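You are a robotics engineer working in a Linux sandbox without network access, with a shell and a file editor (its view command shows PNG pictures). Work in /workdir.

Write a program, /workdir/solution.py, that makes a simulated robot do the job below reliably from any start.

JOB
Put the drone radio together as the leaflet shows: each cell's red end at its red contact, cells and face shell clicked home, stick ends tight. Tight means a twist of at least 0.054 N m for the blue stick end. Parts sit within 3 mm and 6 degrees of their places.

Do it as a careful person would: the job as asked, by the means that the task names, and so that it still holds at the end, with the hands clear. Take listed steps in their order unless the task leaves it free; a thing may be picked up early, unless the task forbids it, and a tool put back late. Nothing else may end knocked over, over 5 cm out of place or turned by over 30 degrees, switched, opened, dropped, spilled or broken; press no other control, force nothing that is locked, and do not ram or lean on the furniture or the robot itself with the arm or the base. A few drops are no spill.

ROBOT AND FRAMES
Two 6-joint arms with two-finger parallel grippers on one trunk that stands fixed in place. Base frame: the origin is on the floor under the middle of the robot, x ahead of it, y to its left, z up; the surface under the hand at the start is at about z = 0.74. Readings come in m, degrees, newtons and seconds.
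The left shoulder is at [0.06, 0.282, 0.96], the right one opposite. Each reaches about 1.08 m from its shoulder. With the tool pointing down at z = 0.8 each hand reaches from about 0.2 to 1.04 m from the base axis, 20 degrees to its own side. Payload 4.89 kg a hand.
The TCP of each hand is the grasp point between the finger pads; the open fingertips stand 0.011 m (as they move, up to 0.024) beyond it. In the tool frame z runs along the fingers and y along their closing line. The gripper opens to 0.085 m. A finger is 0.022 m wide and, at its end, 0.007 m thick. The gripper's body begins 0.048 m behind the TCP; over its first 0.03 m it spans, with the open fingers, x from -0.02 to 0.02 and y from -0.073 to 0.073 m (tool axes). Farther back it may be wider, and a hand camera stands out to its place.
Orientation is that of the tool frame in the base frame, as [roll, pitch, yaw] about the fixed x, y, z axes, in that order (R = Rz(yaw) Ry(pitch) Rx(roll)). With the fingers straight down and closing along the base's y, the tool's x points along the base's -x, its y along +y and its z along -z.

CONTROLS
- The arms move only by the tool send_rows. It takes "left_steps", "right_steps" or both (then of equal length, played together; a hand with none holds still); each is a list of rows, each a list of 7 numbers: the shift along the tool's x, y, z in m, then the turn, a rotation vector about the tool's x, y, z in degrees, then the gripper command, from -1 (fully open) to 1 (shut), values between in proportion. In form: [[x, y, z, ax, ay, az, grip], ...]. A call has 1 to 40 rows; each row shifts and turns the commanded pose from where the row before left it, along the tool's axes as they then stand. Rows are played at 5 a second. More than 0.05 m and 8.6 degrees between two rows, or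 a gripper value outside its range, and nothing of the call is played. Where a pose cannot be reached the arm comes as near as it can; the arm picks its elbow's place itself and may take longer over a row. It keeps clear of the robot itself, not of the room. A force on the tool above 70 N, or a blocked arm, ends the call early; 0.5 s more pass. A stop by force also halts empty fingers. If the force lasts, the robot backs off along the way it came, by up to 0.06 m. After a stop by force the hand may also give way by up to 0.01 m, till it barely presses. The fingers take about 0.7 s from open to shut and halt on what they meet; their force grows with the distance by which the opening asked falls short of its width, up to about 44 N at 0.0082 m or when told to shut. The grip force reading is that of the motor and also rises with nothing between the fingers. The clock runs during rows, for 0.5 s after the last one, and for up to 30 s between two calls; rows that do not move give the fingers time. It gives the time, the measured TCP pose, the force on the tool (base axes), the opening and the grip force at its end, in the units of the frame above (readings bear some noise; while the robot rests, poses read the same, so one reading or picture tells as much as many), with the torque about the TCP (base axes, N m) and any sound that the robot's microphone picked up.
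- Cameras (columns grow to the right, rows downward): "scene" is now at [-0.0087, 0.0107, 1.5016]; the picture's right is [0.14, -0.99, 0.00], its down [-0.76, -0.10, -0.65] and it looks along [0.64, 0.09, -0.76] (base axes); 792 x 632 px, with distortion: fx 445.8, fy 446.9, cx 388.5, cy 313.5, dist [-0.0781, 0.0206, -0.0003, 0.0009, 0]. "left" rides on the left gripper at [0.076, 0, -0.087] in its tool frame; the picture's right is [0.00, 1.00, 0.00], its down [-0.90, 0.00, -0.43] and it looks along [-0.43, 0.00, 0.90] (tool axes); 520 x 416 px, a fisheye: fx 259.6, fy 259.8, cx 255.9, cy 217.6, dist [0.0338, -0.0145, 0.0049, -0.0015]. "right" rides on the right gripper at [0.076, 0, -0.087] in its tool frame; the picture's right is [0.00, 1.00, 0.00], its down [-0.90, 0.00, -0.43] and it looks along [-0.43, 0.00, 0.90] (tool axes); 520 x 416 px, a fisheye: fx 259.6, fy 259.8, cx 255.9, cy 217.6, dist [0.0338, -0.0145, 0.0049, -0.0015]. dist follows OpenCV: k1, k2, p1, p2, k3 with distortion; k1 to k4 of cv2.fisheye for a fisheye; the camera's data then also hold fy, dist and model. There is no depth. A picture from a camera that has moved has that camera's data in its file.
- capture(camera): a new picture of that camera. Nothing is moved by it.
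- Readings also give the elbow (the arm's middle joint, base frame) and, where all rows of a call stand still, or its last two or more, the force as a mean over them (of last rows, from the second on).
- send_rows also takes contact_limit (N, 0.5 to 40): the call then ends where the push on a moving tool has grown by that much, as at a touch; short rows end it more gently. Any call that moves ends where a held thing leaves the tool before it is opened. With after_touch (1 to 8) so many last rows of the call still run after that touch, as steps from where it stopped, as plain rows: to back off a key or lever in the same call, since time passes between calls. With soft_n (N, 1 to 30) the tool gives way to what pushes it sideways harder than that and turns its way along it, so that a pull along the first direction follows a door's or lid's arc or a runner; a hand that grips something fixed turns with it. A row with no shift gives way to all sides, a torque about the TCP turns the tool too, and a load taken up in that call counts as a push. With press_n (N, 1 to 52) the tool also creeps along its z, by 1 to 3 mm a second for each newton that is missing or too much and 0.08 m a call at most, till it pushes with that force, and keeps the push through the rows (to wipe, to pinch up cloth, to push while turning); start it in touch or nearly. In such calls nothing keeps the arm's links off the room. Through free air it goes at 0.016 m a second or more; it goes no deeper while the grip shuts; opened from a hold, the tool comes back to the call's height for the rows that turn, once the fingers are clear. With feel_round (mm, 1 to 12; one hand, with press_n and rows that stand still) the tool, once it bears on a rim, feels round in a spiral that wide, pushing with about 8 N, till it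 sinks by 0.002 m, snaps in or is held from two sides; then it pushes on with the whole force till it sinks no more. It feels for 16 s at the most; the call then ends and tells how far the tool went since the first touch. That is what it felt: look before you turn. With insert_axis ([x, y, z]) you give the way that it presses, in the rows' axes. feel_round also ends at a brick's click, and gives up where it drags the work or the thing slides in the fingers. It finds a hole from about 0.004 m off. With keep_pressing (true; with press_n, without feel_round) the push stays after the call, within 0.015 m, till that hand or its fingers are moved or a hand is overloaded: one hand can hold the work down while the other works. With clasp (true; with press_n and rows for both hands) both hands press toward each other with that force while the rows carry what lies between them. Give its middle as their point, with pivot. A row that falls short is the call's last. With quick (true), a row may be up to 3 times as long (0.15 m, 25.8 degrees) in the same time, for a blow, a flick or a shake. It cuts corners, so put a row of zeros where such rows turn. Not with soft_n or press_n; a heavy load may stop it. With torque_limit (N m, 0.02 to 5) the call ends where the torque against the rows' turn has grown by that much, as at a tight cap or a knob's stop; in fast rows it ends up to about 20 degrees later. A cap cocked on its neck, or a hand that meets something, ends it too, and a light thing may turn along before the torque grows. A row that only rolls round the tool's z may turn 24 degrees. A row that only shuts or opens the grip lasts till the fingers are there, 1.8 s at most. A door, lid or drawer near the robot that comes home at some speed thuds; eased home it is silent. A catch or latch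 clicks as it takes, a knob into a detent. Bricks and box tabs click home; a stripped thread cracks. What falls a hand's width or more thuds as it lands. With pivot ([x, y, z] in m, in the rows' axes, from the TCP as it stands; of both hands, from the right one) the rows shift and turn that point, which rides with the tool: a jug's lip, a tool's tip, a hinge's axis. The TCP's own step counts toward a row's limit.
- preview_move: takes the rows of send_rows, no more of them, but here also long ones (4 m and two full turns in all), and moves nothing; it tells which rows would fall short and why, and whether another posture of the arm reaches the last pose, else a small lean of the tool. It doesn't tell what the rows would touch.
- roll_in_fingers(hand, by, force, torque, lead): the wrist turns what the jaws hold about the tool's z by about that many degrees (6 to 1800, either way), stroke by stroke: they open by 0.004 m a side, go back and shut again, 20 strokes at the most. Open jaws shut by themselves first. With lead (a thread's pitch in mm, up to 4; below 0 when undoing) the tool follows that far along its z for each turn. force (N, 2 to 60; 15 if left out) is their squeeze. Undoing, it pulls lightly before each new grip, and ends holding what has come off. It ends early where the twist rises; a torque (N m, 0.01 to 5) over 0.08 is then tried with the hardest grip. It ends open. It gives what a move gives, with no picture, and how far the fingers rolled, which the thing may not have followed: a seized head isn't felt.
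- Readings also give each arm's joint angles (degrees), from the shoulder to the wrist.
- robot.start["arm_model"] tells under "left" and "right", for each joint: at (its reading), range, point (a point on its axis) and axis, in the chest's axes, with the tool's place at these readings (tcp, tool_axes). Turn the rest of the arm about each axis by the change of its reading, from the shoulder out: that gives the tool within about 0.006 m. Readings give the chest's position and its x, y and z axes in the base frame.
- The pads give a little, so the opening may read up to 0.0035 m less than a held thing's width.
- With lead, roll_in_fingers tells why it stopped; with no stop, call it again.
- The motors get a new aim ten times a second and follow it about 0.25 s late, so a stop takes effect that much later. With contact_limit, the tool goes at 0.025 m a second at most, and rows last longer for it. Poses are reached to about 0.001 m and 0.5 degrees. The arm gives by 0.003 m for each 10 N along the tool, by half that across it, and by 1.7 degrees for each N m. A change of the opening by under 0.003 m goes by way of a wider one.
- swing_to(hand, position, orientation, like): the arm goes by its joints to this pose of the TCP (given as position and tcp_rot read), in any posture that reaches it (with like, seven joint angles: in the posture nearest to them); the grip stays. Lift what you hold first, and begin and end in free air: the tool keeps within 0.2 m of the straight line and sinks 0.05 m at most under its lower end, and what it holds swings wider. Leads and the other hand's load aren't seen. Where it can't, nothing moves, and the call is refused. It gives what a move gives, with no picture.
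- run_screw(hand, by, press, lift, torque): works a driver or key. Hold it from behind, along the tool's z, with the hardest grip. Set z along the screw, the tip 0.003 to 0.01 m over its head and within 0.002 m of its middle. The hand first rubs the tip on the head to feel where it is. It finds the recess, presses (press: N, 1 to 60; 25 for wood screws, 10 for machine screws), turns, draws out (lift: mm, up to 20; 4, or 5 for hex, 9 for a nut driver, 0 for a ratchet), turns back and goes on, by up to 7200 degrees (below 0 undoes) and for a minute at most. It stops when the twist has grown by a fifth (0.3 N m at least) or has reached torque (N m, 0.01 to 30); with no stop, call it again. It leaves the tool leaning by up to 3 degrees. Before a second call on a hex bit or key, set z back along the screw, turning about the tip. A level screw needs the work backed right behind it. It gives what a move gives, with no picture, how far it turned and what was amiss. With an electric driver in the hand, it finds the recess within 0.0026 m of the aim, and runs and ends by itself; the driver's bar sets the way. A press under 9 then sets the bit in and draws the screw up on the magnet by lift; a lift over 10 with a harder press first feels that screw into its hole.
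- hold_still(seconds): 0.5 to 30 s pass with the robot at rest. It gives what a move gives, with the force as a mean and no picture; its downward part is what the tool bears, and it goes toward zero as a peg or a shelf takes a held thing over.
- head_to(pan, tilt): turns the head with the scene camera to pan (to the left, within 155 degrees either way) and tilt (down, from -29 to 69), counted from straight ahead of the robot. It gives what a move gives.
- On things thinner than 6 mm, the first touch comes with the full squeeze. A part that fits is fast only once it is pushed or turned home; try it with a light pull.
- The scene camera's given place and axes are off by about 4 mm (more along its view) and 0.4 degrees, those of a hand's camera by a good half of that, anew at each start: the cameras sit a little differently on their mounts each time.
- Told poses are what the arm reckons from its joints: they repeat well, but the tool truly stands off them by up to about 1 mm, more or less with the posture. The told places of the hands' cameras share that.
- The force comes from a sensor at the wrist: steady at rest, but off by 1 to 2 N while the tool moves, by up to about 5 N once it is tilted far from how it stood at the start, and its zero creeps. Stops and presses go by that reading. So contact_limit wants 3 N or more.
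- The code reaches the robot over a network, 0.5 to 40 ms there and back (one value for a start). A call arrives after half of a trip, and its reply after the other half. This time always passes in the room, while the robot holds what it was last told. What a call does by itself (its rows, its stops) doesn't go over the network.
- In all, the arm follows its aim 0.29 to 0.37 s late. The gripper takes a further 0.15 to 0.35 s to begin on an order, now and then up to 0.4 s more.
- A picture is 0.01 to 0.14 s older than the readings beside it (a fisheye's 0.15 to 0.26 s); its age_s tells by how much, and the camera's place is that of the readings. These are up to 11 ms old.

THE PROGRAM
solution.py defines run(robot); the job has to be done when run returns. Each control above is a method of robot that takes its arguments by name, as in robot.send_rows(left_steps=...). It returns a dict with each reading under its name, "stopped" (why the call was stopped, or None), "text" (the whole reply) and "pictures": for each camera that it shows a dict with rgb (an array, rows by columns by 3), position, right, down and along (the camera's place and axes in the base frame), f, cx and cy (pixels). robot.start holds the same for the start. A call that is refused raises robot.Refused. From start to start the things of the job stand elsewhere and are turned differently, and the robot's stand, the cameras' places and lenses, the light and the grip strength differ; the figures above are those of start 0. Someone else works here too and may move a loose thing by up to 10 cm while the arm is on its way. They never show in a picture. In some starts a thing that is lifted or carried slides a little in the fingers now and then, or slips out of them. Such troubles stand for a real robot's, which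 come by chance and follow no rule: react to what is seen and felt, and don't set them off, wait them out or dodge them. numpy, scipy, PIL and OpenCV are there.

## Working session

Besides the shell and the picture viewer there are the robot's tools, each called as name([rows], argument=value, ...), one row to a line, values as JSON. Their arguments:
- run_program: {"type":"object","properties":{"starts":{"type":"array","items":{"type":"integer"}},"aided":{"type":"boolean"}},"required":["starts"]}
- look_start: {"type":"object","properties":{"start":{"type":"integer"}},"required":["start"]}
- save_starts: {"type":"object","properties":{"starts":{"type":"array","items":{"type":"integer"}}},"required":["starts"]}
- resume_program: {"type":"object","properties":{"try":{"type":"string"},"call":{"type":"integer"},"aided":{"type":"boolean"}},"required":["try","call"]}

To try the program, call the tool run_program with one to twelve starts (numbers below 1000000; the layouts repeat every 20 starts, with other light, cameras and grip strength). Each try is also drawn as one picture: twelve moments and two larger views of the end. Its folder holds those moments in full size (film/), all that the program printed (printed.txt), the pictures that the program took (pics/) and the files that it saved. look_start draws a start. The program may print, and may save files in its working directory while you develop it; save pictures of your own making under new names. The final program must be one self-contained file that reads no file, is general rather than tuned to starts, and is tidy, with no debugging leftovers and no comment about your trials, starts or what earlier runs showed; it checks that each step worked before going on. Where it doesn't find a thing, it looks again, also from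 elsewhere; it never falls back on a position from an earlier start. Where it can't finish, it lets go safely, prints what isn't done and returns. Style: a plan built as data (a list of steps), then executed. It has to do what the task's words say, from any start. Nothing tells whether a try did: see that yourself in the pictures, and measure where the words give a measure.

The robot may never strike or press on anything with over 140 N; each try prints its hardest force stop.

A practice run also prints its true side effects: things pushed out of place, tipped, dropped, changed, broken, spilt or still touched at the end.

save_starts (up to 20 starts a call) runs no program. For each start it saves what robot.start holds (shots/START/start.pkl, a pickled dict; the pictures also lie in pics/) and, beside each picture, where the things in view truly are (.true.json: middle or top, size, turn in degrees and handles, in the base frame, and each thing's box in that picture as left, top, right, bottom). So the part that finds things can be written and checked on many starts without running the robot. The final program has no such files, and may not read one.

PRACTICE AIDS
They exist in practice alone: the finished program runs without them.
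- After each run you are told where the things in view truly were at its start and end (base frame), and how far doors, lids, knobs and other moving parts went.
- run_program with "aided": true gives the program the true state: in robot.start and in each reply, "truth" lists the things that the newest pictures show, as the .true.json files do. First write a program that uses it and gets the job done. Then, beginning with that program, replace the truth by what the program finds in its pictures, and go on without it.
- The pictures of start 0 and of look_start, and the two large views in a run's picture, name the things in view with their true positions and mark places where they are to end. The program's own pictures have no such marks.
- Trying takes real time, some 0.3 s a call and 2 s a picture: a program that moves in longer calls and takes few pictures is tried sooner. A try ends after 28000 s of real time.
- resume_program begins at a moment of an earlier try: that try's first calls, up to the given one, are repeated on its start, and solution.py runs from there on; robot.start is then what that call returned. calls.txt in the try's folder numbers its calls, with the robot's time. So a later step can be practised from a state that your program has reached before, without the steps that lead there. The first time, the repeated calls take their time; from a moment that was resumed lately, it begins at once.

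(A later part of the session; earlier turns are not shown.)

```bash
cd /workdir; cat src/a_geom.py src/b_models.py
```

```text
"""Puts the drone radio together: cells, gimbals, face shell and stick ends.

The parts are found by matching solid models of them to the cameras' pictures. Poses are
4 x 4 matrices in the base frame, lengths are metres and angles degrees unless noted.
"""
import functools
import itertools
from collections import namedtuple
from dataclasses import dataclass, field, replace

import cv2
import numpy as np
from scipy.spatial.transform import Rotation

MM = 0.001
TABLE = 0.740
UP = np.array([0.0, 0.0, 1.0])


# ---------------------------------------------------------------------------------------------
# Frames
# ---------------------------------------------------------------------------------------------

def turn(axes, degrees):
    return Rotation.from_euler(axes, degrees, degrees=True).as_matrix()


def spun(degrees):
    """The rotation by a rotation vector."""
    return Rotation.from_rotvec(degrees, degrees=True).as_matrix()


def frame(origin=(0.0, 0.0, 0.0), rotation=np.eye(3)):
    pose = np.eye(4)
    pose[:3, :3], pose[:3, 3] = rotation, origin
    return pose


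def inverse(pose):
    return frame(-pose[:3, :3].T @ pose[:3, 3], pose[:3, :3].T)


def apply(pose, points):
    return np.asarray(points) @ pose[:3, :3].T + pose[:3, 3]


def shifted(pose, shift):
    return frame(pose[:3, 3] + shift, pose[:3, :3])


def at_height(pose, z):
    return shifted(pose, UP * (z - pose[2, 3]))


def nudged(pose, twist, axes=np.eye(3)):
    """The pose shifted by twist[:3] and turned about its origin by twist[3:] (radians)."""
    spin = Rotation.from_rotvec(axes @ twist[3:]).as_matrix()
    return frame(pose[:3, 3] + axes @ twist[:3], spin @ pose[:3, :3])


def unit(vectors):
    return vectors / np.maximum(np.linalg.norm(vectors, axis=-1, keepdims=True), 1e-12)


def angle_between(a, b):
    return np.degrees(np.arccos(np.clip(unit(a) @ unit(b), -1, 1)))


def bearing(vector):
    return np.degrees(np.arctan2(vector[1], vector[0]))


def wrap(degrees):
    return (degrees + 180) % 360 - 180


def apart(a, b):
    """Horizontal distance between the origins of two poses."""
    return np.linalg.norm(a[:2, 3] - b[:2, 3])


def ramp(values, zero, one):
    """0 up to one bound, 1 from the other on, and in proportion between them."""
    return np.clip((values - zero) / (one - zero), 0, 1)


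def best_first(scored):
    """Tuples that begin with a score, sorted by it."""
    return sorted(scored, key=lambda entry: -entry[0])


# ---------------------------------------------------------------------------------------------
# Solid models
# ---------------------------------------------------------------------------------------------

# Where two finishes meet, the one listed first tells how the edge looks: its side is the higher
# one in the given mix of red, green and blue. Polished steel mirrors its surroundings.
FINISHES = ('red', 'green', 'blue', 'ring', 'steel', 'black', 'gloss', 'white', 'none')
RED, GREEN, BLUE, RING, STEEL, BLACK, GLOSS, WHITE, NONE = range(len(FINISHES))
EDGE_MIX = np.array([[1, -1, 0], [-1, 1, 0], [-1, 0, 1], [0, 0, 1], [0, 0, 0], [-1, 0, 0],
                     [-1, 0, 0], [0, 0, 1], [0, 0, 0]], np.float32)
SHADE_OF = np.array([RED, GREEN, BLUE, WHITE, STEEL, BLACK, BLACK, WHITE, NONE])

# On a toppled gimbal the polished ring shows white where it faces up, and the black case may shine.
ON_ITS_SIDE = np.array([RED, GREEN, BLUE, STEEL, RING, GLOSS, GLOSS, WHITE, NONE])

SKIN = 0.5 * MM  # by how much the parts are bigger than they look

Solid = namedtuple('Solid', 'finish round centre half traced')


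def box(finish, x, y, half_x, half_y, bottom, top, traced=True):
    """A box, in millimetres. The outline of a traced solid is used to measure poses."""
    return Solid(finish, False, np.array([x, y, (bottom + top) / 2]) * MM,
                 np.array([half_x, half_y, (top - bottom) / 2]) * MM, traced)


def rod(finish, x, y, radius, bottom, top, traced=True):
    """An upright cylinder, in millimetres."""
    return box(finish, x, y, radius, radius, bottom, top, traced)._replace(round=True)


class Model:
    """A union of boxes and cylinders."""

    def __init__(self, solids, spacing=1.5 * MM):
        self.solids, self.spacing = solids, spacing
        self.finish = np.array([s.finish for s in solids])
        self.round = np.array([s.round for s in solids])
        self.centres = np.array([s.centre for s in solids])
        self.halves = np.array([s.half for s in solids])
        low, high = (self.centres - self.halves).min(0), (self.centres + self.halves).max(0)
        self.middle, self.half = (low + high) / 2, (high - low) / 2
        self.radius = np.linalg.norm(self.half)
        self.creases = [line for s in solids if s.traced for line in self._creases(s)]

    def _line(self, middle, direction, half):
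        steps = np.linspace(-half, half, max(1, int(2 * half / self.spacing)) + 2)[1:-1]
        return middle + steps[:, None] * direction, np.tile(direction, (len(steps), 1))

    def _creases(self, solid):
        axes, faces = np.eye(3), (1, -1) if solid.half[2] > 0.3 * MM else (1,)
        if solid.round:
            count = max(12, int(2 * np.pi * solid.half[0] / self.spacing))
            angles = np.linspace(0, 2 * np.pi, count, endpoint=False)
            out = np.column_stack([np.cos(angles), np.sin(angles), 0 * angles])
            for side in faces:
                yield solid.centre + solid.half * (out + side * UP), np.cross(UP, out)
            return
        for along in np.flatnonzero(solid.half > 0.9 * self.spacing):
            first, second = np.delete(axes, along, axis=0)
            for one, other in itertools.product((1, -1), faces):
                middle = solid.centre + solid.half * (one * first + other * second)
                yield self._line(middle, axes[along], 0.92 * solid.half[along])

    def outline(self, eye):
        """Points and tangents of all edges that may show from a point of the model's frame."""
        lines = list(self.creases)
        for solid in self.solids:
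            offset = (eye - solid.centre)[:2]
            distance = np.linalg.norm(offset)
            if solid.round and solid.traced and solid.half[2] > 2 * MM and distance > solid.half[0]:
                for side in (1, -1):
                    angle = np.arctan2(offset[1], offset[0])
                    angle += side * np.arccos(solid.half[0] / distance)
                    middle = solid.centre + solid.half * [np.cos(angle), np.sin(angle), 0]
                    lines.append(self._line(middle, UP, solid.half[2]))
        return [np.concatenate(column) for column in zip(*lines)]

    def cast(self, eye, rays):
        """Distance and finish that each unit ray from the eye meets first."""
        depth, finish = np.full(len(rays), np.inf), np.full(len(rays), NONE)
        ahead = rays @ (self.middle - eye)
        close = np.flatnonzero(np.sum((self.middle - eye) ** 2) - ahead ** 2 < self.radius ** 2)
        rays = np.where(np.abs(rays[close]) < 1e-9, 1e-9, rays[close])
        offset = eye - self.centres
        enter, leave = np.zeros((len(rays), len(offset))), np.inf
        for axis in range(3):
            middle = np.outer(1 / rays[:, axis], -offset[:, axis])
            spread = np.outer(1 / np.abs(rays[:, axis]), self.halves[:, axis])
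            enter, leave = np.maximum(enter, middle - spread), np.minimum(leave, middle + spread)
        if self.round.any():
            flat = offset[self.round, :2]
            a, b = np.sum(rays[:, :2] ** 2, 1)[:, None], rays[:, :2] @ flat.T
            c = np.sum(flat ** 2, 1) - self.halves[self.round, 0] ** 2
            root = np.sqrt(np.maximum(b * b - a * c, 0))
            enter[:, self.round] = np.maximum(enter[:, self.round], (-b - root) / a)
            leave[:, self.round] = np.minimum(leave[:, self.round], (-b + root) / a)
        enter[enter >= leave] = np.inf
        depth[close] = enter.min(1)
        finish[close] = np.where(np.isfinite(depth[close]), self.finish[enter.argmin(1)], NONE)
        return depth, finish

    def lowest(self, rotation):
        """The height of the lowest point over the origin when the model is so turned."""
        halves = np.abs(rotation[2]) * self.halves
        across = np.where(self.round, np.hypot(*halves[:, :2].T), halves[:, :2].sum(1))
        return np.min(self.centres @ rotation[2] - across - halves[:, 2]) - SKIN

    def lattice(self, count=5):
        """Points that fill the bounds of the solids, so many along each edge."""
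        steps = np.array(list(itertools.product(np.linspace(-1, 1, count), repeat=3)))
        return (self.centres[:, None] + self.halves[:, None] * steps).reshape(-1, 3)

    def distance(self, points):
        """Distance of each point from the model; negative inside."""
        offset = np.abs(points[:, None] - self.centres)
        excess = offset - self.halves
        radial = np.hypot(offset[..., 0], offset[..., 1]) - self.halves[:, 0]
        excess[:, self.round, 0], excess[:, self.round, 1] = radial[:, self.round], -1
        outside = np.linalg.norm(np.maximum(excess, 0), axis=-1)
        return (outside + np.minimum(excess.max(-1), 0)).min(1)


Body = namedtuple('Body', 'model pose')


def cast(bodies, eye, rays):
    """Distance, finish and index of the body that each ray meets first."""
    depth, finish = np.full(len(rays), np.inf), np.full(len(rays), NONE)
    owner = np.full(len(rays), -1)
    for index, (model, pose) in enumerate(bodies):
        hit, hit_finish = model.cast(apply(inverse(pose), eye), rays @ pose[:3, :3])
        if model is GIMBAL and pose[2, 2] < 0.7:
            hit_finish = ON_ITS_SIDE[hit_finish]
        first = hit < depth
        depth[first], finish[first], owner[first] = hit[first], hit_finish[first], index
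    return depth, finish, owner


def clearance(bodies, points):
    """Distance of each point from the nearest of the bodies."""
    gaps = [model.distance(apply(inverse(pose), points)) for model, pose in bodies]
    return np.min(gaps, axis=0) if gaps else np.full(len(points), np.inf)


def back_shell_model():
    """x runs along the shell towards the cells' red contacts, y towards the antenna."""
    solids = [box(BLACK, 0, 0, 84.6, 58.6, 0, 3.7, False), box(GREEN, 0, 21, 19.9, 28.9, 3.7, 5.4),
              box(BLACK, 0, 65, 4, 6, 3, 11, False), box(BLACK, 0, 75.5, 20, 4.5, 2, 12, False)]
    solids += [box(BLACK, x, y, half, half, 5.4, 6.2) for x, y, half in
               ((0, 20, 6), (-10, 40, 3), (9, 39, 2.5), (-8, 2, 2), (10, 2, 2))]
    for side in (1, -1):
        bay, pocket = 40 * side, 48 * side
        solids += [box(BLACK, 83.5 * side, 0, 1.5, 54, 3.7, 13),
                   box(BLACK, 0, 57.5 * side, 80, 1.5, 3.7, 13),
                   box(RED, bay + 10, -31, 5.2, 1.7, 3.7, 3.9),
                   box(RED, bay + 10, -31, 1.7, 5.2, 3.7, 3.9),
                   box(RED, bay + 34.6, -31, 1.6, 6.1, 3.7, 21.7),
                   box(STEEL, bay - 34.5, -31, 1.5, 6, 3.7, 22, False)]
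        for end in (1, -1):
            solids += [rod(BLACK, 80 * side, 54 * end, 5, 3.7, 13, False),
                       box(BLACK, pocket + 22 * end, 22, 1.7, 23.3, 3.7, 10.85, end != side),
                       box(BLACK, pocket, 22 + 21.8 * end, 23.3, 1.5, 3.7, 11, False),
                       box(BLACK, bay + 22 * end, -31, 2.5, 12, 3.7, 8, False),
                       box(BLACK, bay + 22 * end, -41.5, 2.5, 1.5, 3.7, 20, False),
                       box(BLACK, bay + 22 * end, -20.5, 2.5, 1.5, 3.7, 20, False)]
    return Model(solids, 2 * MM)


def face_shell_model():
    """The axes are those of the back shell; the lug in the middle is its handle."""
    solids = [box(WHITE, 0, 0, 85, 54, 0.5, 20), box(WHITE, 0, 0, 80, 59, 0.5, 20),
              box(STEEL, 0, 0, 6, 11, 20, 34, False),
              box(BLACK, 0, -36, 26.8, 13.8, 20, 20.1),
              box(STEEL, 0, -36, 23.5, 10.7, 20, 20.2, False)]
    for side in (1, -1):
        solids.append(rod(BLACK, 48 * side, 22, 18.3, 20, 20.05, False))
        solids += [rod(WHITE, 80 * side, y, 5, 0.5, 20, False) for y in (54, -54)]
        solids += [rod(BLACK, x * side, y, 3.9, 20, 21.4)
                   for x, y in ((42, -28), (42, -43), (58, -35))]
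    return Model(solids, 2 * MM)


BACK_SHELL = back_shell_model()
FACE_SHELL = face_shell_model()
CELL = Model([rod(GREEN, 0, 0, 8.7, -32.3, 19.5), rod(RED, 0, 0, 8.7, 19.5, 32.2),
              rod(STEEL, 0, 0, 7, -32.4, -32, False), rod(STEEL, 0, 0, 3.5, 32, 33, False)])
GIMBAL = Model([box(BLACK, 0, 0, 19.9, 19.9, 0.6, 21.1), rod(STEEL, 0, 0, 18, 21.1, 29.7, False),
                rod(STEEL, 0, 0, 18.05, 21.1, 21.2), rod(RING, 0, 0, 18.1, 29.7, 29.9),
                rod(BLACK, 0, 0, 14.35, 29.9, 30.15), rod(STEEL, 0, 0, 2.2, 30, 45, False)])
STICK_END = Model([rod(BLUE, 0, 0, 6.05, 0.7, 13), rod(BLUE, 0, 0, 6.4, 13, 15.6, False),
                   rod(BLUE, 0, 0, 6.85, 15.6, 17.6)], 1 * MM)


def fingertip_depth(gap):
    """How far the fingertips stand beyond the TCP at an opening."""
    return np.interp(gap / MM, (0, 21, 32, 42, 64, 85), (24, 24.2, 23.2, 22, 17.7, 10.7)) * MM


def gripper_model(gap):
    """Fingers, their links and the palm, in the tool frame."""
    inner, tip = gap / 2 / MM, fingertip_depth(gap) / MM
    solids = [box(NONE, 0, 0, 38, 40, -110, -62, False)]
    for side in (1, -1):
        solids += [box(NONE, 0, side * (inner + 3.8), 11.3, 4, tip - 40, tip, False),
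                   box(NONE, 0, side * (inner + 11), 7, 4, tip - 40, tip - 11, False),
                   box(NONE, 0, side * (inner + 11), 14, 9, tip - 60, tip - 36, False),
                   box(NONE, 0, side * (inner + 28), 14, 10, tip - 70, tip - 42, False),
                   box(NONE, 0, side * (inner / 4 + 40), 20, 24, -85, tip - 60, False)]
    return Model(solids)


@functools.lru_cache(maxsize=None)
def gripper_points(gap):
    """Points on the gripper, its camera and the wrist, in the tool frame."""
    behind = Model([box(NONE, 68, 0, 28, 22, -112, -76), box(NONE, 0, 0, 42, 42, -260, -110)])
    return np.r_[gripper_model(gap).lattice(), behind.lattice()]
```

```bash
cd /workdir; cat src/c_vision.py
```

```text
# ---------------------------------------------------------------------------------------------
# Pictures
# ---------------------------------------------------------------------------------------------

WOOD = np.array([172, 147, 115], np.float32)
WORK_AREA = ((0.30, -0.36), (0.93, 0.52))


def camera_pose(picture):
    axes = np.column_stack([picture['right'], picture['down'], picture['along']])
    return frame(picture['position'], Rotation.from_matrix(axes).as_matrix())


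@dataclass
class Camera:
    """What is learnt about a camera: the table's hue in it and how it truly sits on its mount."""
    hue: np.ndarray = None
    correction: np.ndarray = field(default_factory=lambda: np.zeros(6))


class View:
    """A picture, balanced on the wood of the table. Blinds are bodies that block the sight."""

    def __init__(self, picture, camera, blinds=()):
        self.camera, self.blinds = camera, list(blinds)
        self.told = camera_pose(picture)
        self.fisheye = picture['model'] == 'fisheye'
        self.focal = np.array([picture['f'], picture['fy']])
        self.centre = np.array([picture['cx'], picture['cy']])
        self.dist = picture['dist']
        self.image = self._balanced(picture['rgb'].astype(np.float32))

    @property
    def pose(self):
        return nudged(self.told, self.camera.correction, self.told[:3, :3])

    def _balanced(self, rgb):
        smooth = cv2.blur(rgb, (3, 3)) + 1
        if self.camera.hue is None:
            (x0, y0), (x1, y1) = WORK_AREA
            grid = np.mgrid[x0:x1:0.01, y0:y1 - 0.2:0.01, TABLE:TABLE + 1].reshape(3, -1).T
            hues = -np.diff(np.log(self.sample(smooth, self.project(grid)) + 1e-3), axis=-1)
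            hues = hues[(hues[:, 1] > 0.16) & (hues[:, 0] > 0) & (hues[:, 0] < 0.32)]
            near = np.linalg.norm(hues[:, None] - hues[::10], axis=-1) < 0.04
            self.camera.hue = np.median(hues[near[:, near.sum(0).argmax()]], axis=0)
        hues = -np.diff(np.log(smooth), axis=-1)
        wood = (np.linalg.norm(hues - self.camera.hue, axis=-1) < 0.07) & (smooth[..., 1] > 50)
        level = np.median(smooth[wood, 1]) if wood.mean() > 0.02 else WOOD[1]
        tint = np.exp([self.camera.hue[0], 0, -self.camera.hue[1]])
        return (rgb * WOOD / (level * tint)).astype(np.float32)

    def project(self, points, pose=None):
        local = apply(inverse(self.pose if pose is None else pose), points)
        k = self.dist
        if self.fisheye:
            radius = np.hypot(local[..., 0], local[..., 1]) + 1e-12
            theta = np.arctan2(radius, local[..., 2])
            scale = theta * np.polyval([k[3], k[2], k[1], k[0], 1], theta ** 2) / radius
            return local[..., :2] * scale[..., None] * self.focal + self.centre
        x, y = np.moveaxis(local[..., :2] / np.maximum(local[..., 2:], 1e-3), -1, 0)
        square = x * x + y * y
        scale = np.polyval([k[4], k[1], k[0], 1], square)
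        bent = [x * scale + 2 * k[2] * x * y + k[3] * (square + 2 * x * x),
                y * scale + 2 * k[3] * x * y + k[2] * (square + 2 * y * y)]
        return np.stack(bent, -1) * self.focal + self.centre

    @staticmethod
    def sample(image, pixels):
        """The image at an array of pixel positions."""
        flat = pixels.reshape(-1, 2).astype(np.float32)
        padded = np.resize(flat, (len(flat) // 256 + 1, 256, 2))
        values = cv2.remap(image, padded, None, cv2.INTER_LINEAR).reshape(-1, 3)
        return values[:len(flat)].reshape(pixels.shape[:-1] + (3,))

    def sees(self, points):
        """Which of the points are in the picture and not behind a blind."""
        pose, pixels = self.pose, self.project(points)
        rays = unit(points - pose[:3, 3])
        inside = np.all((pixels > 3) & (pixels < np.array(self.image.shape[1::-1]) - 4), axis=-1)
        inside &= rays @ pose[:3, 2] > np.cos(np.radians(59))
        depth = cast(self.blinds, pose[:3, 3], rays[inside])[0]
        inside[inside] = depth > np.linalg.norm(points[inside] - pose[:3, 3], axis=-1)
        return inside

    def shows_table(self, points):
        """At which points the picture has the hue of the bare table."""
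        colours = self.sample(cv2.blur(self.image, (3, 3)), self.project(points)) + 1
        off_hue = np.linalg.norm(np.diff(np.log(colours / WOOD), axis=-1), axis=-1)
        return (off_hue < 0.08) & (colours[..., 1] > 60)

    def shades(self, points):
        """For each shade, how surely the picture shows it at each point."""
        red, green, blue = np.moveaxis(self.sample(self.image, self.project(points)) + 5, -1, 0)
        light = (red + green + blue) / 3
        warmth, greenness = (red - blue) / light, (green - np.maximum(red, blue)) / green
        plain = ramp(np.abs(warmth), 0.3, 0.15) * ramp(greenness, 0.2, 0.1)
        return {RED: ramp((red - np.maximum(green, blue)) / red, 0.3, 0.5) * ramp(red, 50, 80),
                GREEN: ramp(greenness, 0.08, 0.22),
                BLUE: ramp((blue - red) / blue, 0.25, 0.5) * ramp(green / red, 0.9, 1.2),
                BLACK: ramp(light, 95, 70) * np.maximum(plain, ramp(light, 55, 40)),
                GLOSS: ramp(light, 180, 150) * plain * 0.85,
                WHITE: ramp(light, 90, 125) * plain}


# ---------------------------------------------------------------------------------------------
# Finding parts
# ---------------------------------------------------------------------------------------------

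def grid_about(centre, counts, step, z):
    """A level grid of points that reaches so many steps from a centre along x and along y."""
    x, y = np.meshgrid(*[c + np.arange(-n, n + 1) * step for c, n in zip(centre, counts)],
                       indexing='ij')
    return np.stack([x, y, np.full_like(x, z)], -1)


def centred(model, rotation, middle):
    """The pose of a model whose middle is at a point."""
    return frame(middle - rotation @ model.middle, rotation)


def resting(model, rotation, xy, floor=TABLE):
    """The pose of a model whose middle is over xy and whose lowest point is on the floor."""
    return at_height(centred(model, rotation, [*xy[:2], 0]), floor - model.lowest(rotation))


def shades_of(bodies, eye, grid):
    """The shades in which the bodies cover a grid of points, seen from the eye."""
    return SHADE_OF[cast(bodies, eye, unit(grid.reshape(-1, 3) - eye))[1]].reshape(grid.shape[:2])


def likeness(kind, pose, eye, grid, maps):
    """For each shift of a pose, how much more of each shade is where it belongs than elsewhere."""
    shade = shades_of([Body(kind.model, pose)], eye, grid)
    region = cv2.dilate((shade != NONE).astype(np.uint8), np.ones((7, 7), np.uint8)) > 0
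    scores = []
    for wanted, seen in maps.items():
        inside, outside = shade == wanted, region & (shade != wanted) & (shade != STEEL)
        weight = inside / max(inside.sum(), 4) - outside / outside.sum()
        scores.append(cv2.matchTemplate(seen, weight.astype(np.float32), cv2.TM_CCORR))
    return np.mean(scores, axis=0)


def spot(kind, view, area, known=(), fallen=False, floor=TABLE):
    """Rough poses, as (score, pose), at which a picture shows a kind of part within an area.

    The area is searched tile by tile, since a part looks different from each direction.
    """
    eye, step, z = view.pose[:3, 3], kind.grain, floor + kind.level
    low, size = np.array(area[0]), np.subtract(area[1], area[0])
    tiles = np.ceil(size / (kind.tile * (eye[2] - z))).astype(int)
    search = np.ceil(size / tiles / 2 / step).astype(int)
    margin = np.full(2, int((kind.model.radius + 8 * MM) / step))
    attitudes, spots = kind.attitudes + (kind.tumbles if fallen else []), []
    for tile in np.ndindex(*tiles):
        centre = low + (np.array(tile) + 0.5) * size / tiles
        grid = grid_about(centre, margin + search, step, z)
        maps = view.shades(grid)
        if min(maps[shade].sum() for shade in kind.shades) < 4:
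            continue
        seen = view.sees(grid.reshape(-1, 3)).reshape(grid.shape[:2])
        explained = shades_of(known, eye, grid)
        maps = {s: (maps[s] * (seen & (explained != s))).astype(np.float32) for s in kind.shades}
        if min(shade_map.sum() for shade_map in maps.values()) < 4:
            continue
        grid = grid_about(centre, margin, step, z)
        poses = [resting(kind.model, attitude, centre, floor) for attitude in attitudes]
        scores = np.array([likeness(kind, pose, eye, grid, maps) for pose in poses])
        best = scores.max(0)
        peaks = (best >= cv2.dilate(best, np.ones((7, 7), np.uint8))) & (best > 0.2)
        for i, j in np.argwhere(peaks):
            shift = np.array([i - search[0], j - search[1], 0]) * step
            spots.append((best[i, j], shifted(poses[scores[:, i, j].argmax()], shift)))
    return distinct(kind, spots)


def middle_of(kind, pose):
    return apply(pose, kind.model.middle)


def distinct(kind, rated):
    """The best of each cluster of (score, pose) pairs, best first."""
    kept = []
    for score, pose in best_first(rated):
        gaps = [np.linalg.norm(middle_of(kind, pose) - middle_of(kind, p)) for _, p in kept]
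        if min(gaps, default=1) > 1.6 * kind.model.half.min():
            kept.append((score, pose))
    return kept


# ---------------------------------------------------------------------------------------------
# Measuring poses
# ---------------------------------------------------------------------------------------------

Edges = namedtuple('Edges', 'points normals found weights finishes')
Fit = namedtuple('Fit', 'pose quality', defaults=(0.0,))
BLUR_DOUBT = 0.4  # pixels by which blur may swell or shrink all patches of one finish


def trace(view, bodies, others, reach):
    """Finds the bodies' visible edges in a picture, up to reach pixels from where they belong."""
    eye = view.pose[:3, 3]
    points, tangents = [], []
    for model, pose in bodies:
        local_points, local_tangents = model.outline(apply(inverse(pose), eye))
        points.append(apply(pose, local_points))
        tangents.append(local_tangents @ pose[:3, :3].T)
    points, tangents = np.concatenate(points), np.concatenate(tangents)
    sight = points - eye
    distance = np.linalg.norm(sight, axis=1)
    across = unit(np.cross(sight, tangents)) * (distance / view.focal[0])[:, None]
    offsets = np.array([-1.8, -0.3, 0.3, 1.8])
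    probes = points + offsets[:, None, None] * across
    depth, finish, owner = (values.reshape(4, -1) for values in cast(
        list(bodies) + list(others), eye, unit(probes.reshape(-1, 3) - eye)))
    lead, second = np.minimum(finish[1], finish[2]), np.maximum(finish[1], finish[2])
    usable = (SHADE_OF[lead] != SHADE_OF[second]) & EDGE_MIX[lead].any(axis=1)
    usable &= (finish[0] == finish[1]) & (finish[2] == finish[3])
    usable &= np.minimum(depth[1], depth[2]) > distance - 5 * MM
    usable &= np.any((owner[1:3] >= 0) & (owner[1:3] < len(bodies)), axis=0)
    usable &= np.abs(np.sum(unit(sight) * tangents, axis=1)) < 0.95
    for side in (-3, 3):
        usable[usable] = view.sees((points + side * across)[usable])
    if not usable.any():
        return Edges(np.zeros((0, 3)), np.zeros((0, 2)), np.zeros((0, 2)), np.zeros(0), lead[:0])
    across *= np.where(finish[2] == lead, 1, -1)[:, None]
    points, tangents, across, lead = points[usable], tangents[usable], across[usable], lead[usable]

    pixels = view.project(points)
    along = unit(view.project(points + 0.2 * MM * tangents) - pixels)
    normals = along[:, ::-1] * [1, -1]
    normals *= np.sign(np.sum((view.project(points + across) - pixels) * normals, 1))[:, None]
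    steps = np.arange(-reach - 1.5, reach + 1.6, 0.5)
    spots = (pixels[:, None, None] + steps[:, None, None] * normals[:, None, None]
             + np.array([-1, 0, 1])[:, None] * along[:, None, None])
    profile = np.einsum('nsc,nc->ns', view.sample(view.image, spots).mean(2), EDGE_MIX[lead])
    slope = (profile[:, 4:] + profile[:, 3:-1] - profile[:, 1:-3] - profile[:, :-4]) / 3
    steps = steps[2:-2]
    before, here, after = slope[:, :-2], slope[:, 1:-1], slope[:, 2:]
    merit = here * ((here >= before) & (here > after)) * np.exp(-0.5 * (steps[1:-1] / reach) ** 2)
    pick = np.arange(len(merit)), merit.argmax(1)
    bend = np.maximum(2 * here[pick] - before[pick] - after[pick], 1e-6)
    offset = steps[1:-1][pick[1]] + np.clip(0.25 * (after[pick] - before[pick]) / bend, -0.5, 0.5)
    found = pixels + offset[:, None] * normals
    return Edges(points, normals, found, ramp(merit[pick], 3, 12), lead)


def misses(view, edges, motion=np.eye(4), camera=None):
    """Pixels by which the model's edges, moved by a motion, miss those that were found."""
    pixels = view.project(apply(motion, edges.points), camera)
    return np.sum((pixels - edges.found) * edges.normals, axis=1)


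def fit(parts, pose, views, freedom, others=(), axes=np.eye(3), calibrate=None,
        reaches=(7, 7, 5, 4, 3, 2, 2, 2)):
    """Refines the pose of rigidly joined parts until their edges lie on those in the views.

    freedom gives the doubt in the first guess: three shifts (mm) and three turns (degrees) in
    the given axes. With calibrate, the mount of that camera is refined along with the pose.
    """
    doubt = np.r_[np.array(freedom[:3]) * MM, np.radians(freedom[3:])]
    state = np.zeros(6)
    if calibrate:
        doubt = np.r_[doubt, [3 * MM, 3 * MM, 6 * MM], [np.radians(0.4)] * 3]
        state = np.r_[state, calibrate.correction]
    guess = pose
    for reach in reaches:
        bodies = [Body(model, pose @ place) for model, place in parts]
        traced = [(view, trace(view, bodies, others, reach)) for view in views]

        def errors(trial):
            motion = nudged(guess, trial[:6], axes) @ inverse(pose)
            return np.concatenate([
                misses(view, edges, motion,
                       nudged(view.told, trial[6:], view.told[:3, :3]) if calibrate else None)
                for view, edges in traced])

        strength = np.concatenate([edges.weights for _, edges in traced])
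        if len(strength) < 8:
            return Fit(guess)
        error = errors(state)
        jacobian = np.column_stack([(errors(state + 1e-5 * e) - error) / 1e-5
                                    for e in np.eye(len(state))])
        blur = np.eye(len(FINISHES))[np.concatenate([edges.finishes for _, edges in traced])]
        jacobian = np.column_stack([jacobian, blur])
        prior = np.r_[doubt, np.full(len(FINISHES), BLUR_DOUBT)] ** -2
        change = np.zeros(len(prior))
        for _ in range(5):
            weight = strength / (1 + ((error + jacobian @ change) / (0.25 * reach)) ** 2)
            normal = jacobian.T @ (weight[:, None] * jacobian) + np.diag(prior)
            pull = prior * np.r_[state, np.zeros(len(FINISHES))]
            change = -np.linalg.solve(normal, jacobian.T @ (weight * error) + pull)
        state = state + change[:len(state)]
        pose = nudged(guess, state[:6], axes)
        if calibrate:
            calibrate.correction = state[6:]
    return Fit(pose, np.mean(strength * (np.abs(error + jacobian @ change) < 1)))


class Patch:
    """What a view shows about a place, sampled for comparing with poses of a kind of part."""

    def __init__(self, kind, view, middle, known, margin=12 * MM, coarseness=0.5):
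        self.kind, self.eye, self.step = kind, view.pose[:3, 3], kind.grain * coarseness
        count = int((kind.model.radius + margin) / self.step)
        grid = grid_about(middle[:2], (count, count), self.step, middle[2])
        points, self.shape = grid.reshape(-1, 3), grid.shape[:2]
        self.seen, self.maps = view.sees(points), view.shades(points)
        self.rays = unit(points - self.eye)
        self.depth, self.finish, _ = cast(known, self.eye, self.rays)

    def resemblance(self, pose, fallen=False):
        """The overlap, from 0 to 1, of the part's shades with where a pose puts them.

        A fallen part must also show something that the known bodies do not account for.
        """
        depth, finish, _ = cast([Body(self.kind.model, pose)], self.eye, self.rays)
        own = depth < self.depth
        finish = np.where(own, finish, self.finish)
        away = cv2.distanceTransform((~own).reshape(self.shape).astype(np.uint8), cv2.DIST_L2, 3)
        away = away.ravel() * self.step
        usable = (away < 10 * MM) & self.seen & (finish != STEEL)
        if np.sum(usable & own) < 0.3 * max(1, np.sum(own & (finish != STEEL))):
            return np.nan
        scores, news, stray, glossy = [], 0, 0, finish == GLOSS
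        for shade in self.kind.shades:
            due, shown = SHADE_OF[finish] == shade, self.maps[shade]
            shown = np.where(glossy, np.maximum(shown, self.maps[GLOSS]) * due, shown)
            inside, outside = usable & due & own, usable & ~due & (own | np.isinf(self.depth))
            if inside.sum() * self.step ** 2 > 2 * self.kind.grain ** 2:
                spill = shown[outside] @ np.where(away[outside] > 3 * MM, self.kind.overrun, 1)
                scores.append(shown[inside].sum() / (inside.sum() + spill))
                news += self.maps[shade][inside & (SHADE_OF[self.finish] != shade)].sum()
            else:
                stray += shown[outside].sum()
        if not scores:
            return np.nan
        area = np.sum(usable & own)
        credit = ramp(news / area, 0.02, 0.2) / (1 + 10 * stray / area) if fallen else 1
        return credit * np.mean(scores)
```

```bash
cd /workdir; cat src/d_kinds.py src/e_hand.py
```

```text
# ---------------------------------------------------------------------------------------------
# The kinds of part
# ---------------------------------------------------------------------------------------------

@dataclass(eq=False)
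class Kind:
    """A kind of part: how it looks, how it lies and how it is taken."""
    name: str
    model: Model
    shades: tuple           # the shades that tell it from other things
    grain: float            # resolution of the search for it
    tile: float             # width of that search's tiles, over the camera's height
    level: float            # height of its telling features when it rests
    attitudes: list         # the ways in which it normally rests
    tumbles: list           # the other ways in which it may lie after a fall
    freedom: tuple          # doubt in a pose found by that search, see fit()
    rating: float = 0.0     # the least rating of a true sighting from close by
    overrun: float = 1.0    # the weight of its shades well beyond its outline, as on a plug
    spins: tuple = (0,)     # turns about its z that leave it the same
    jaws: tuple = ()        # bearings about its z at which the fingers can close; none if round
    spans: tuple = ()       # its widths between the fingers along its x, y and z, in millimetres
    play: float = 0.0       # by how much more they open to take it
    pinch: float = 0.0      # the place on its z that is pinched ...
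    depth: float = 0.0      # ... how far the fingertips reach beyond that ...
    slack: float = 0.0      # ... and by how much they may fall short
    loom: float = 0.0       # by how much it seems nearer to the camera than it is when held


def headings(step, lean=0, span=360):
    return [turn('yz', (lean, heading)) for heading in np.arange(0, span, step)]


QUARTERS, ALL_ROUND = (0, 90, 180, 270), tuple(range(0, 360, 15))
ON_TABLE = (10, 10, 0.02, 0.02, 0.02, 6)
IN_FINGERS = (2, 0.5, 2, 0.5, 4, 0.5)
ANYHOW = (8, 8, 8, 15, 15, 15)
PROP_HEIGHT = 20 * MM   # of the blocks and rests on which a part may lie

BACK = Kind('back shell', BACK_SHELL, (BLACK, GREEN), grain=4 * MM, tile=3, level=7 * MM,
            attitudes=headings(10), tumbles=[], freedom=ON_TABLE)
FACE = Kind('face shell', FACE_SHELL, (WHITE, BLACK), grain=3 * MM, tile=3, level=20 * MM,
            attitudes=headings(10), tumbles=[], freedom=ON_TABLE, rating=0.4, jaws=QUARTERS,
            spans=(12, 22, 34), play=14 * MM, pinch=28 * MM, depth=6 * MM, slack=3 * MM,
            loom=0.4 * MM)
CELLS = Kind('cell', CELL, (GREEN, RED), grain=2 * MM, tile=0.5, level=9 * MM,
             attitudes=headings(15, 90),
             tumbles=headings(45, 60) + headings(45, 120) + headings(360) + headings(360, 180),
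             freedom=(8, 8, 4, 10, 10, 10), rating=0.45,
             spans=(18, 18, 65), play=14 * MM, pinch=0, depth=7 * MM, slack=4 * MM, loom=0.7 * MM)
GIMBALS = Kind('gimbal', GIMBAL, (BLACK, WHITE), grain=1.5 * MM, tile=0.3, level=26 * MM,
               attitudes=headings(15, span=90),
               tumbles=headings(30, 90) + headings(45, 25) + headings(45, 140),
               freedom=ON_TABLE, rating=0.38, spins=QUARTERS, jaws=QUARTERS,
               spans=(40, 40, 45), play=14 * MM, pinch=15 * MM, depth=5.5 * MM, slack=6 * MM)
ENDS = Kind('stick end', STICK_END, (BLUE,), grain=1.5 * MM, tile=0.3, level=10 * MM,
            attitudes=headings(360), tumbles=headings(30, 90) + headings(360, 180),
            freedom=(8, 8, 5, 0.02, 0.02, 0.02), rating=0.6, overrun=3, spins=ALL_ROUND,
            spans=(14, 14, 18), play=12 * MM, pinch=11 * MM, depth=7 * MM, slack=8.5 * MM,
            loom=0.7 * MM)

Part = namedtuple('Part', 'kind pose')


def body_of(part):
    return Body(part.kind.model, part.pose)


def least_resemblance(pose, patches, fallen):
    scores = np.array([patch.resemblance(pose, fallen) for patch in patches])
    return np.nanmin(scores) if np.isfinite(scores).any() else 0.0


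def overlap(kind, pose, views, known, fallen=False):
    """The least resemblance over those views that show the part."""
    patches = [Patch(kind, view, middle_of(kind, pose), known) for view in views]
    return least_resemblance(pose, patches, fallen)


def rate(kind, pose, views, known, freedom, axes=np.eye(3), fallen=False):
    """Refines the pose of a part and rates, from 0 to 1, how well the views bear it out.

    No part can be sunk in the table, and a fallen one has to lie on something.
    """
    pose, quality = fit([(kind.model, np.eye(4))], pose, views, freedom, known, axes)
    rise = pose[2, 3] + kind.model.lowest(pose[:3, :3]) - TABLE
    afloat = min(rise - PROP_HEIGHT, clearance(known, apply(pose, kind.model.lattice(3))).min())
    credible = ramp(max(-rise, afloat if fallen else 0), 12 * MM, 5 * MM)
    return credible * quality * overlap(kind, pose, views, known, fallen), pose


def guesses_after_fall(kind, pose, views, known):
    """The likeliest poses, at any height and in any attitude, of what the first view shows."""
    middle = middle_of(kind, pose)
    sight = unit(middle - views[0].pose[:3, 3])
    patches = [Patch(kind, view, middle, known, 30 * MM, 1) for view in views[:2]]
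    merit = functools.partial(least_resemblance, patches=patches, fallen=True)

    def climb(pose, steps):
        """Shifts a pose for as long as its resemblance grows."""
        best = merit(pose)
        for step, shift in itertools.product(steps, (sight, *np.eye(3)[:2])):
            for sign in (1, -1):
                while (trial := merit(shifted(pose, sign * step * shift))) > best:
                    best, pose = trial, shifted(pose, sign * step * shift)
        return best, pose

    rises = np.arange(-4, 42, 4) * MM
    pose = max((shifted(pose, sight * rise / sight[2]) for rise in rises), key=merit)
    poses = [centred(kind.model, rotation, middle_of(kind, pose))
             for rotation in kind.tumbles + kind.attitudes[::3]]
    poses = sorted(poses, key=merit, reverse=True)[:16]
    climbed = best_first(climb(other, (6 * MM, 2 * MM)) for other in poses + [pose])
    return [pose, *poses[:3], *(other for _, other in climbed[:4])]


def sightings(kind, views, area, known, fallen=False, most=4):
    """Where two or more views agree on a kind of part, as (rating, pose), best first."""
    source = {id(pose): (score, pose, view) for view in views
              for score, pose in spot(kind, view, area, known, fallen)}
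    rated = []
    for _, pose in distinct(kind, [found[:2] for found in source.values()])[:most]:
        first, middle = source[id(pose)][2], middle_of(kind, pose)
        rest = [view for view in views if view is not first and view.sees(middle[None])[0]]
        seeing = [first] + sorted(rest, key=lambda view: apart(view.pose, pose))[:2]
        if rest and fallen:
            rated += [rate(kind, guess, seeing, known, ANYHOW, fallen=True)
                      for guess in guesses_after_fall(kind, pose, seeing, known)]
        elif rest:
            rated.append(rate(kind, pose, seeing, known, kind.freedom))
    return unexplained(kind, rated, known)


def unexplained(kind, rated, known):
    """The (rating, pose) pairs, best first, that lie neither in a known body nor in each other."""
    kept = []
    for rating, pose in best_first(rated):
        bodies = [*known, *(Body(kind.model, other) for _, other in kept)]
        if clearance(bodies, middle_of(kind, pose)[None])[0] > 4 * MM:
            kept.append((rating, pose))
    return kept


def hole_first(pose, views):
    """The pose of a stick end, turned end for end if the views show its dark hole at the head."""
    turned = pose @ frame(2 * STICK_END.middle, turn('x', 180))
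    circle = np.array([rotation[:, 0] for rotation in headings(30)])
    evidence = 0
    for view, (foot, sign) in itertools.product(views, ((pose, 1), (turned, -1))):
        squareness = foot[:3, 2] @ unit(foot[:3, 3] - view.pose[:3, 3])
        centre, rim = (view.sample(view.image, view.project(apply(foot, circle * radius)))[:, 2] + 1
                       for radius in (1 * MM, 4.2 * MM))
        evidence += sign * ramp(squareness, 0.45, 0.9) * (0.65 - centre.min() / np.median(rim))
    return turned if evidence < 0 else pose


# ---------------------------------------------------------------------------------------------
# Ways to hold a part
# ---------------------------------------------------------------------------------------------

LEANS = (-30, 60)   # how far the tool can lean near the table, with its camera down and up


def top_of(part, up=UP):
    """The direction of a part that points up when it is mounted; for a cell, that nearest to up."""
    axis = part.pose[:3, 2]
    return unit(up - axis * (axis @ up) + [1e-6, 0, 0]) if part.kind is CELLS else axis


def width_of(held):
    """The width between the fingers of a part whose pose is given in the tool frame."""
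    return held.kind.spans[np.abs(held.pose[1, :3]).argmax()] * MM


def righting(held):
    """The tool's lean for setting a held part down, and the quarter turns that it is then off."""
    top = top_of(held, -UP)
    if abs(top[1]) > 0.7:
        return 0, 2
    tilt = np.degrees(np.arctan2(top[0], -top[2]))
    quarters = next(n for n in (0, 1, -1, 2, -2) if LEANS[0] - 15 <= tilt - 90 * n <= LEANS[1] + 15)
    return np.clip(tilt - 90 * quarters, *LEANS), abs(quarters)


def closing_lines(part):
    """The directions along which the fingers can close on a part as it lies."""
    kind, axes = part.kind, part.pose[:3, :3]
    if not kind.jaws and abs(axes[2, 2]) < np.cos(np.radians(8)):
        lines = [unit(np.cross(UP, axes[:, 2])), axes[:, 2]]
        lines += [-line for line in lines]
    else:
        lines = [axes @ turn('z', angle)[:, 0] for angle in kind.jaws or ALL_ROUND]
    return [line for line in lines if abs(line[2]) < 0.5]


def pinches(part):
    """Poses of the tool that pinch a part, each with the price of being out of the ordinary."""
    kind, pose = part
    for line in closing_lines(part):
        down, top = unit(line * line[2] - UP), top_of(part)
        tilt = np.degrees(np.arctan2(np.cross(top, down) @ line, -down @ top))
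        tilt *= abs(top @ line) < 0.7
        crosswise = kind is CELLS and abs(line @ pose[:3, 2]) < 0.5
        places = (0, 12, -12, 24, -24) if crosswise else (0,)
        for lean in {np.clip(tilt, -30, 30), *([-30, -15, 0, 15, 30] if abs(tilt) > 10 else [])}:
            along = spun(line * lean) @ down
            axes = np.column_stack([np.cross(line, along), line, along])
            held = Part(kind, inverse(frame(rotation=axes)) @ pose)
            width = width_of(held)
            price = abs(wrap(tilt - lean)) / 8 + 8 * righting(held)[1] + width / MM / kind.spans[0]
            for place, aside in itertools.product(places, (0, 4, -4, 8, -8)):
                pinch = frame(apply(pose, UP * (kind.pinch + place * MM)), axes)
                yield (price + (abs(place) + abs(aside)) / 2,
                       pinch @ frame([aside * MM, 0, kind.depth - fingertip_depth(width)]))


def setting(held, seat):
    """The pose of the tool that puts a held part at a seat, with the camera towards the robot."""
    kind, in_tool = held
    if kind is CELLS:
        along, down = in_tool[:3, 2], -top_of(held, -UP)
        axes = np.column_stack([down, np.cross(along, down), along])
        return seat @ inverse(frame(in_tool[:3, 3], axes))
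    tools = [seat @ frame(rotation=turn('z', spin)) @ inverse(in_tool) for spin in kind.spins]
    return min(tools, key=lambda tool: abs(heading_of(tool)))


# ---------------------------------------------------------------------------------------------
# Hands
# ---------------------------------------------------------------------------------------------

CAMERA_MOUNT = frame((0.0756, 0, -0.0872), turn('zy', (90, -25.46)))
SHOULDERS = {'left': (0.06, 0.42, 0.96), 'right': (0.06, -0.42, 0.96)}   # on the first joint's axis
ARM_OFFSET, WRIST_LENGTH, HAND_LENGTH = 0.1335, 0.1, 0.242
STILL = np.zeros(6)
OPEN = 0.085
REACH = 0.795
WRIST_RANGE = 168
ROW_TURN = 8

Posture = namedtuple('Posture', 'swing twist stretch height')


class Setback(Exception):
    """An attempt at a step went wrong; another may be made."""


def tool_rotation(heading, lean=np.zeros(3)):
    """Fingers down and camera looking along a heading, then leaned by a rotation vector."""
    return spun(lean) @ turn('xyz', (180, 0, 180 + heading))


def lean_of(tool):
    return unit(np.cross(-UP, tool[:3, 2])) * angle_between(-UP, tool[:3, 2])


def heading_of(tool):
    return bearing(spun(-lean_of(tool)) @ -tool[:3, 0])


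class Hand:
    """One arm with its gripper and camera. aim is the commanded pose of the tool."""

    def __init__(self, robot, side):
        self.robot, self.side = robot, side
        self.shoulder = np.array(SHOULDERS[side])
        self.camera = Camera()
        self.calibrated = False
        self.grip = -1.0
        self.held = None    # a part in the fingers, with its pose in the tool frame
        self.lost = None    # a part that has left them, with the pose at which it did
        self.sounds = ''
        self._read(robot.start)
        self.aim = self.pose

    def _read(self, reply):
        side, text = self.side, reply.get('text', '')
        self.pose = frame(reply[side + '_position'], turn('xyz', reply[side + '_tcp_rot']))
        self.gap = reply[side + '_finger_gap']
        self.torque = np.array(reply[side + '_ft_torque'])
        self.stopped = reply.get('stopped') or ('out of reach' if 'out of reach' in text else '')
        self.sounds += ' '.join(line for line in text.splitlines() if line.startswith('heard'))

    def call(self, control, resync=False, **arguments):
        """Uses one of the robot's controls, and notices if the held part is lost meanwhile."""
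        reply = getattr(self.robot, control)(**arguments)
        self._read(reply)
        if resync or self.stopped:
            self.aim = self.pose
        if self.held and ('left the tool' in self.stopped or self.gap < 0.6 * width_of(self.held)):
            self.held, self.lost = None, Part(self.held.kind, self.pose @ self.held.pose)
            raise Setback(f'the {self.lost.kind.name} slipped out of the fingers')
        return reply

    def send(self, rows, **options):
        """Plays rows of shifts and turns. Tells whether they all ran."""
        for first in range(0, len(rows), 40):
            steps = [[*map(float, row), self.grip] for row in rows[first:first + 40]]
            self.call('send_rows', resync='press_n' in options,
                      **{self.side + '_steps': steps}, **options)
            if self.stopped:
                return False
        return True

    def posture(self, tool):
        """How the arm stands at a pose of the tool."""
        wrist = apply(tool, -UP * HAND_LENGTH) - self.shoulder
        offset = np.copysign(ARM_OFFSET, self.shoulder[1])
        skew = np.arcsin(np.clip(offset / np.hypot(*wrist[:2]), -1, 1))
        swing = bearing(wrist) + np.degrees(skew)
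        across = turn('z', swing)[:, 1]
        ahead = unit(np.cross(tool[:3, 2], across))
        forearm = wrist - WRIST_LENGTH * ahead + offset * across
        return Posture(swing, angle_between(ahead, -tool[:3, 0]), np.linalg.norm(forearm),
                       self.shoulder[2] + forearm[2] - TABLE)

    def reaches(self, tool):
        posture = self.posture(tool)
        return posture.twist < WRIST_RANGE and posture.stretch < REACH and posture.height > 0.12

    def winding(self, tool):
        """The heading of a pose of the tool, counted from the middle of the wrist's range."""
        swing = self.posture(tool).swing
        return swing + wrap(heading_of(tool) - swing)

    def rows_to(self, goal, step):
        """Rows along a straight line, with the wrist turning the way that its range allows."""
        start = self.aim
        first, last = self.winding(start), self.winding(goal)
        shift, lean = goal[:3, 3] - start[:3, 3], lean_of(goal) - lean_of(start)
        turning = abs(last - first) + np.linalg.norm(lean)
        count = int(max(np.linalg.norm(shift) / step, turning / ROW_TURN)) + 1
        rows = []
        if np.allclose(start, goal, atol=5e-5):
            return rows
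        for part in np.arange(1, count + 1) / count:
            rotation = tool_rotation(first + part * (last - first), lean_of(start) + part * lean)
            change = inverse(self.aim) @ frame(start[:3, 3] + part * shift, rotation)
            spin = Rotation.from_matrix(change[:3, :3]).as_rotvec(degrees=True)
            row = np.r_[np.round(change[:3, 3], 4), np.round(spin, 2)]
            self.aim = self.aim @ frame(row[:3], spun(row[3:]))
            rows.append(row)
        return rows

    def move(self, *goals, step=0.03):
        """Moves through free air, from goal to goal, and comes to rest."""
        rows = [row for goal in goals for row in self.rows_to(goal, step)]
        if not self.send(rows + [STILL] * 4):
            raise Setback(f'the {self.side} arm was stopped: {self.stopped}')
        if np.linalg.norm(self.pose[:3, 3] - goals[-1][:3, 3]) > 6 * MM:
            self.aim = self.pose
            raise Setback(f'the {self.side} arm fell short')

    def feel(self, goal, limit, step=2 * MM):
        """Moves slowly until the push has grown by a limit. Tells whether it got there freely."""
        return self.send(self.rows_to(goal, step) + [STILL] * 2, contact_limit=limit)

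    def travel(self, goal, height, frontier):
        """Goes up, over and down. Beyond the frontier, an x, it only goes straight in and out."""
        goals = [goal]
        turning = abs(self.winding(goal) - self.winding(self.aim))
        turning += angle_between(self.aim[:3, 2], goal[:3, 2])
        if apart(self.aim, goal) > 0.05 or turning > 30:
            first, last = (at_height(pose, max(height, pose[2, 3])) for pose in (self.aim, goal))
            inside = [shifted(end, [min(0, frontier - end[0, 3]), 0, 0]) for end in (first, last)]
            goals = [first, *inside, last, goal]
        elif goal[2, 3] > self.aim[2, 3]:
            goals = [at_height(self.aim, goal[2, 3]), goal]
        self.move(*goals, step=0.025 if self.held else 0.04)

    def overhang(self):
        """How far the fingers, or what they hold, reach below the TCP."""
        if not self.held:
            return fingertip_depth(0)
        model, pose = body_of(self.held)
        return apply(pose, model.middle)[2] + np.abs(pose[2, :3]) @ model.half

    def open(self, gap):
        self.held = None
        self.grip = float(np.clip(1 - 2 * gap / OPEN, -1, 1))
        self.send([STILL])

    def shut(self):
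        self.open(0)

    @property
    def pinching(self):
        return self.grip == 1

    def twist(self, degrees):
        """Turns the tool about its z and tells the torque about the vertical that it then bears."""
        self.send(self.rows_to(self.aim @ frame(rotation=turn('z', degrees)), MM))
        return self.torque[2]

    def look(self):
        """A picture. Its camera's place also tells best where the tool has come to."""
        picture = self.robot.capture(camera=self.side)['pictures'][self.side]
        self.aim = self.pose = camera_pose(picture) @ inverse(CAMERA_MOUNT)
        return View(picture, self.camera, [Body(gripper_model(self.gap), self.pose)])
```

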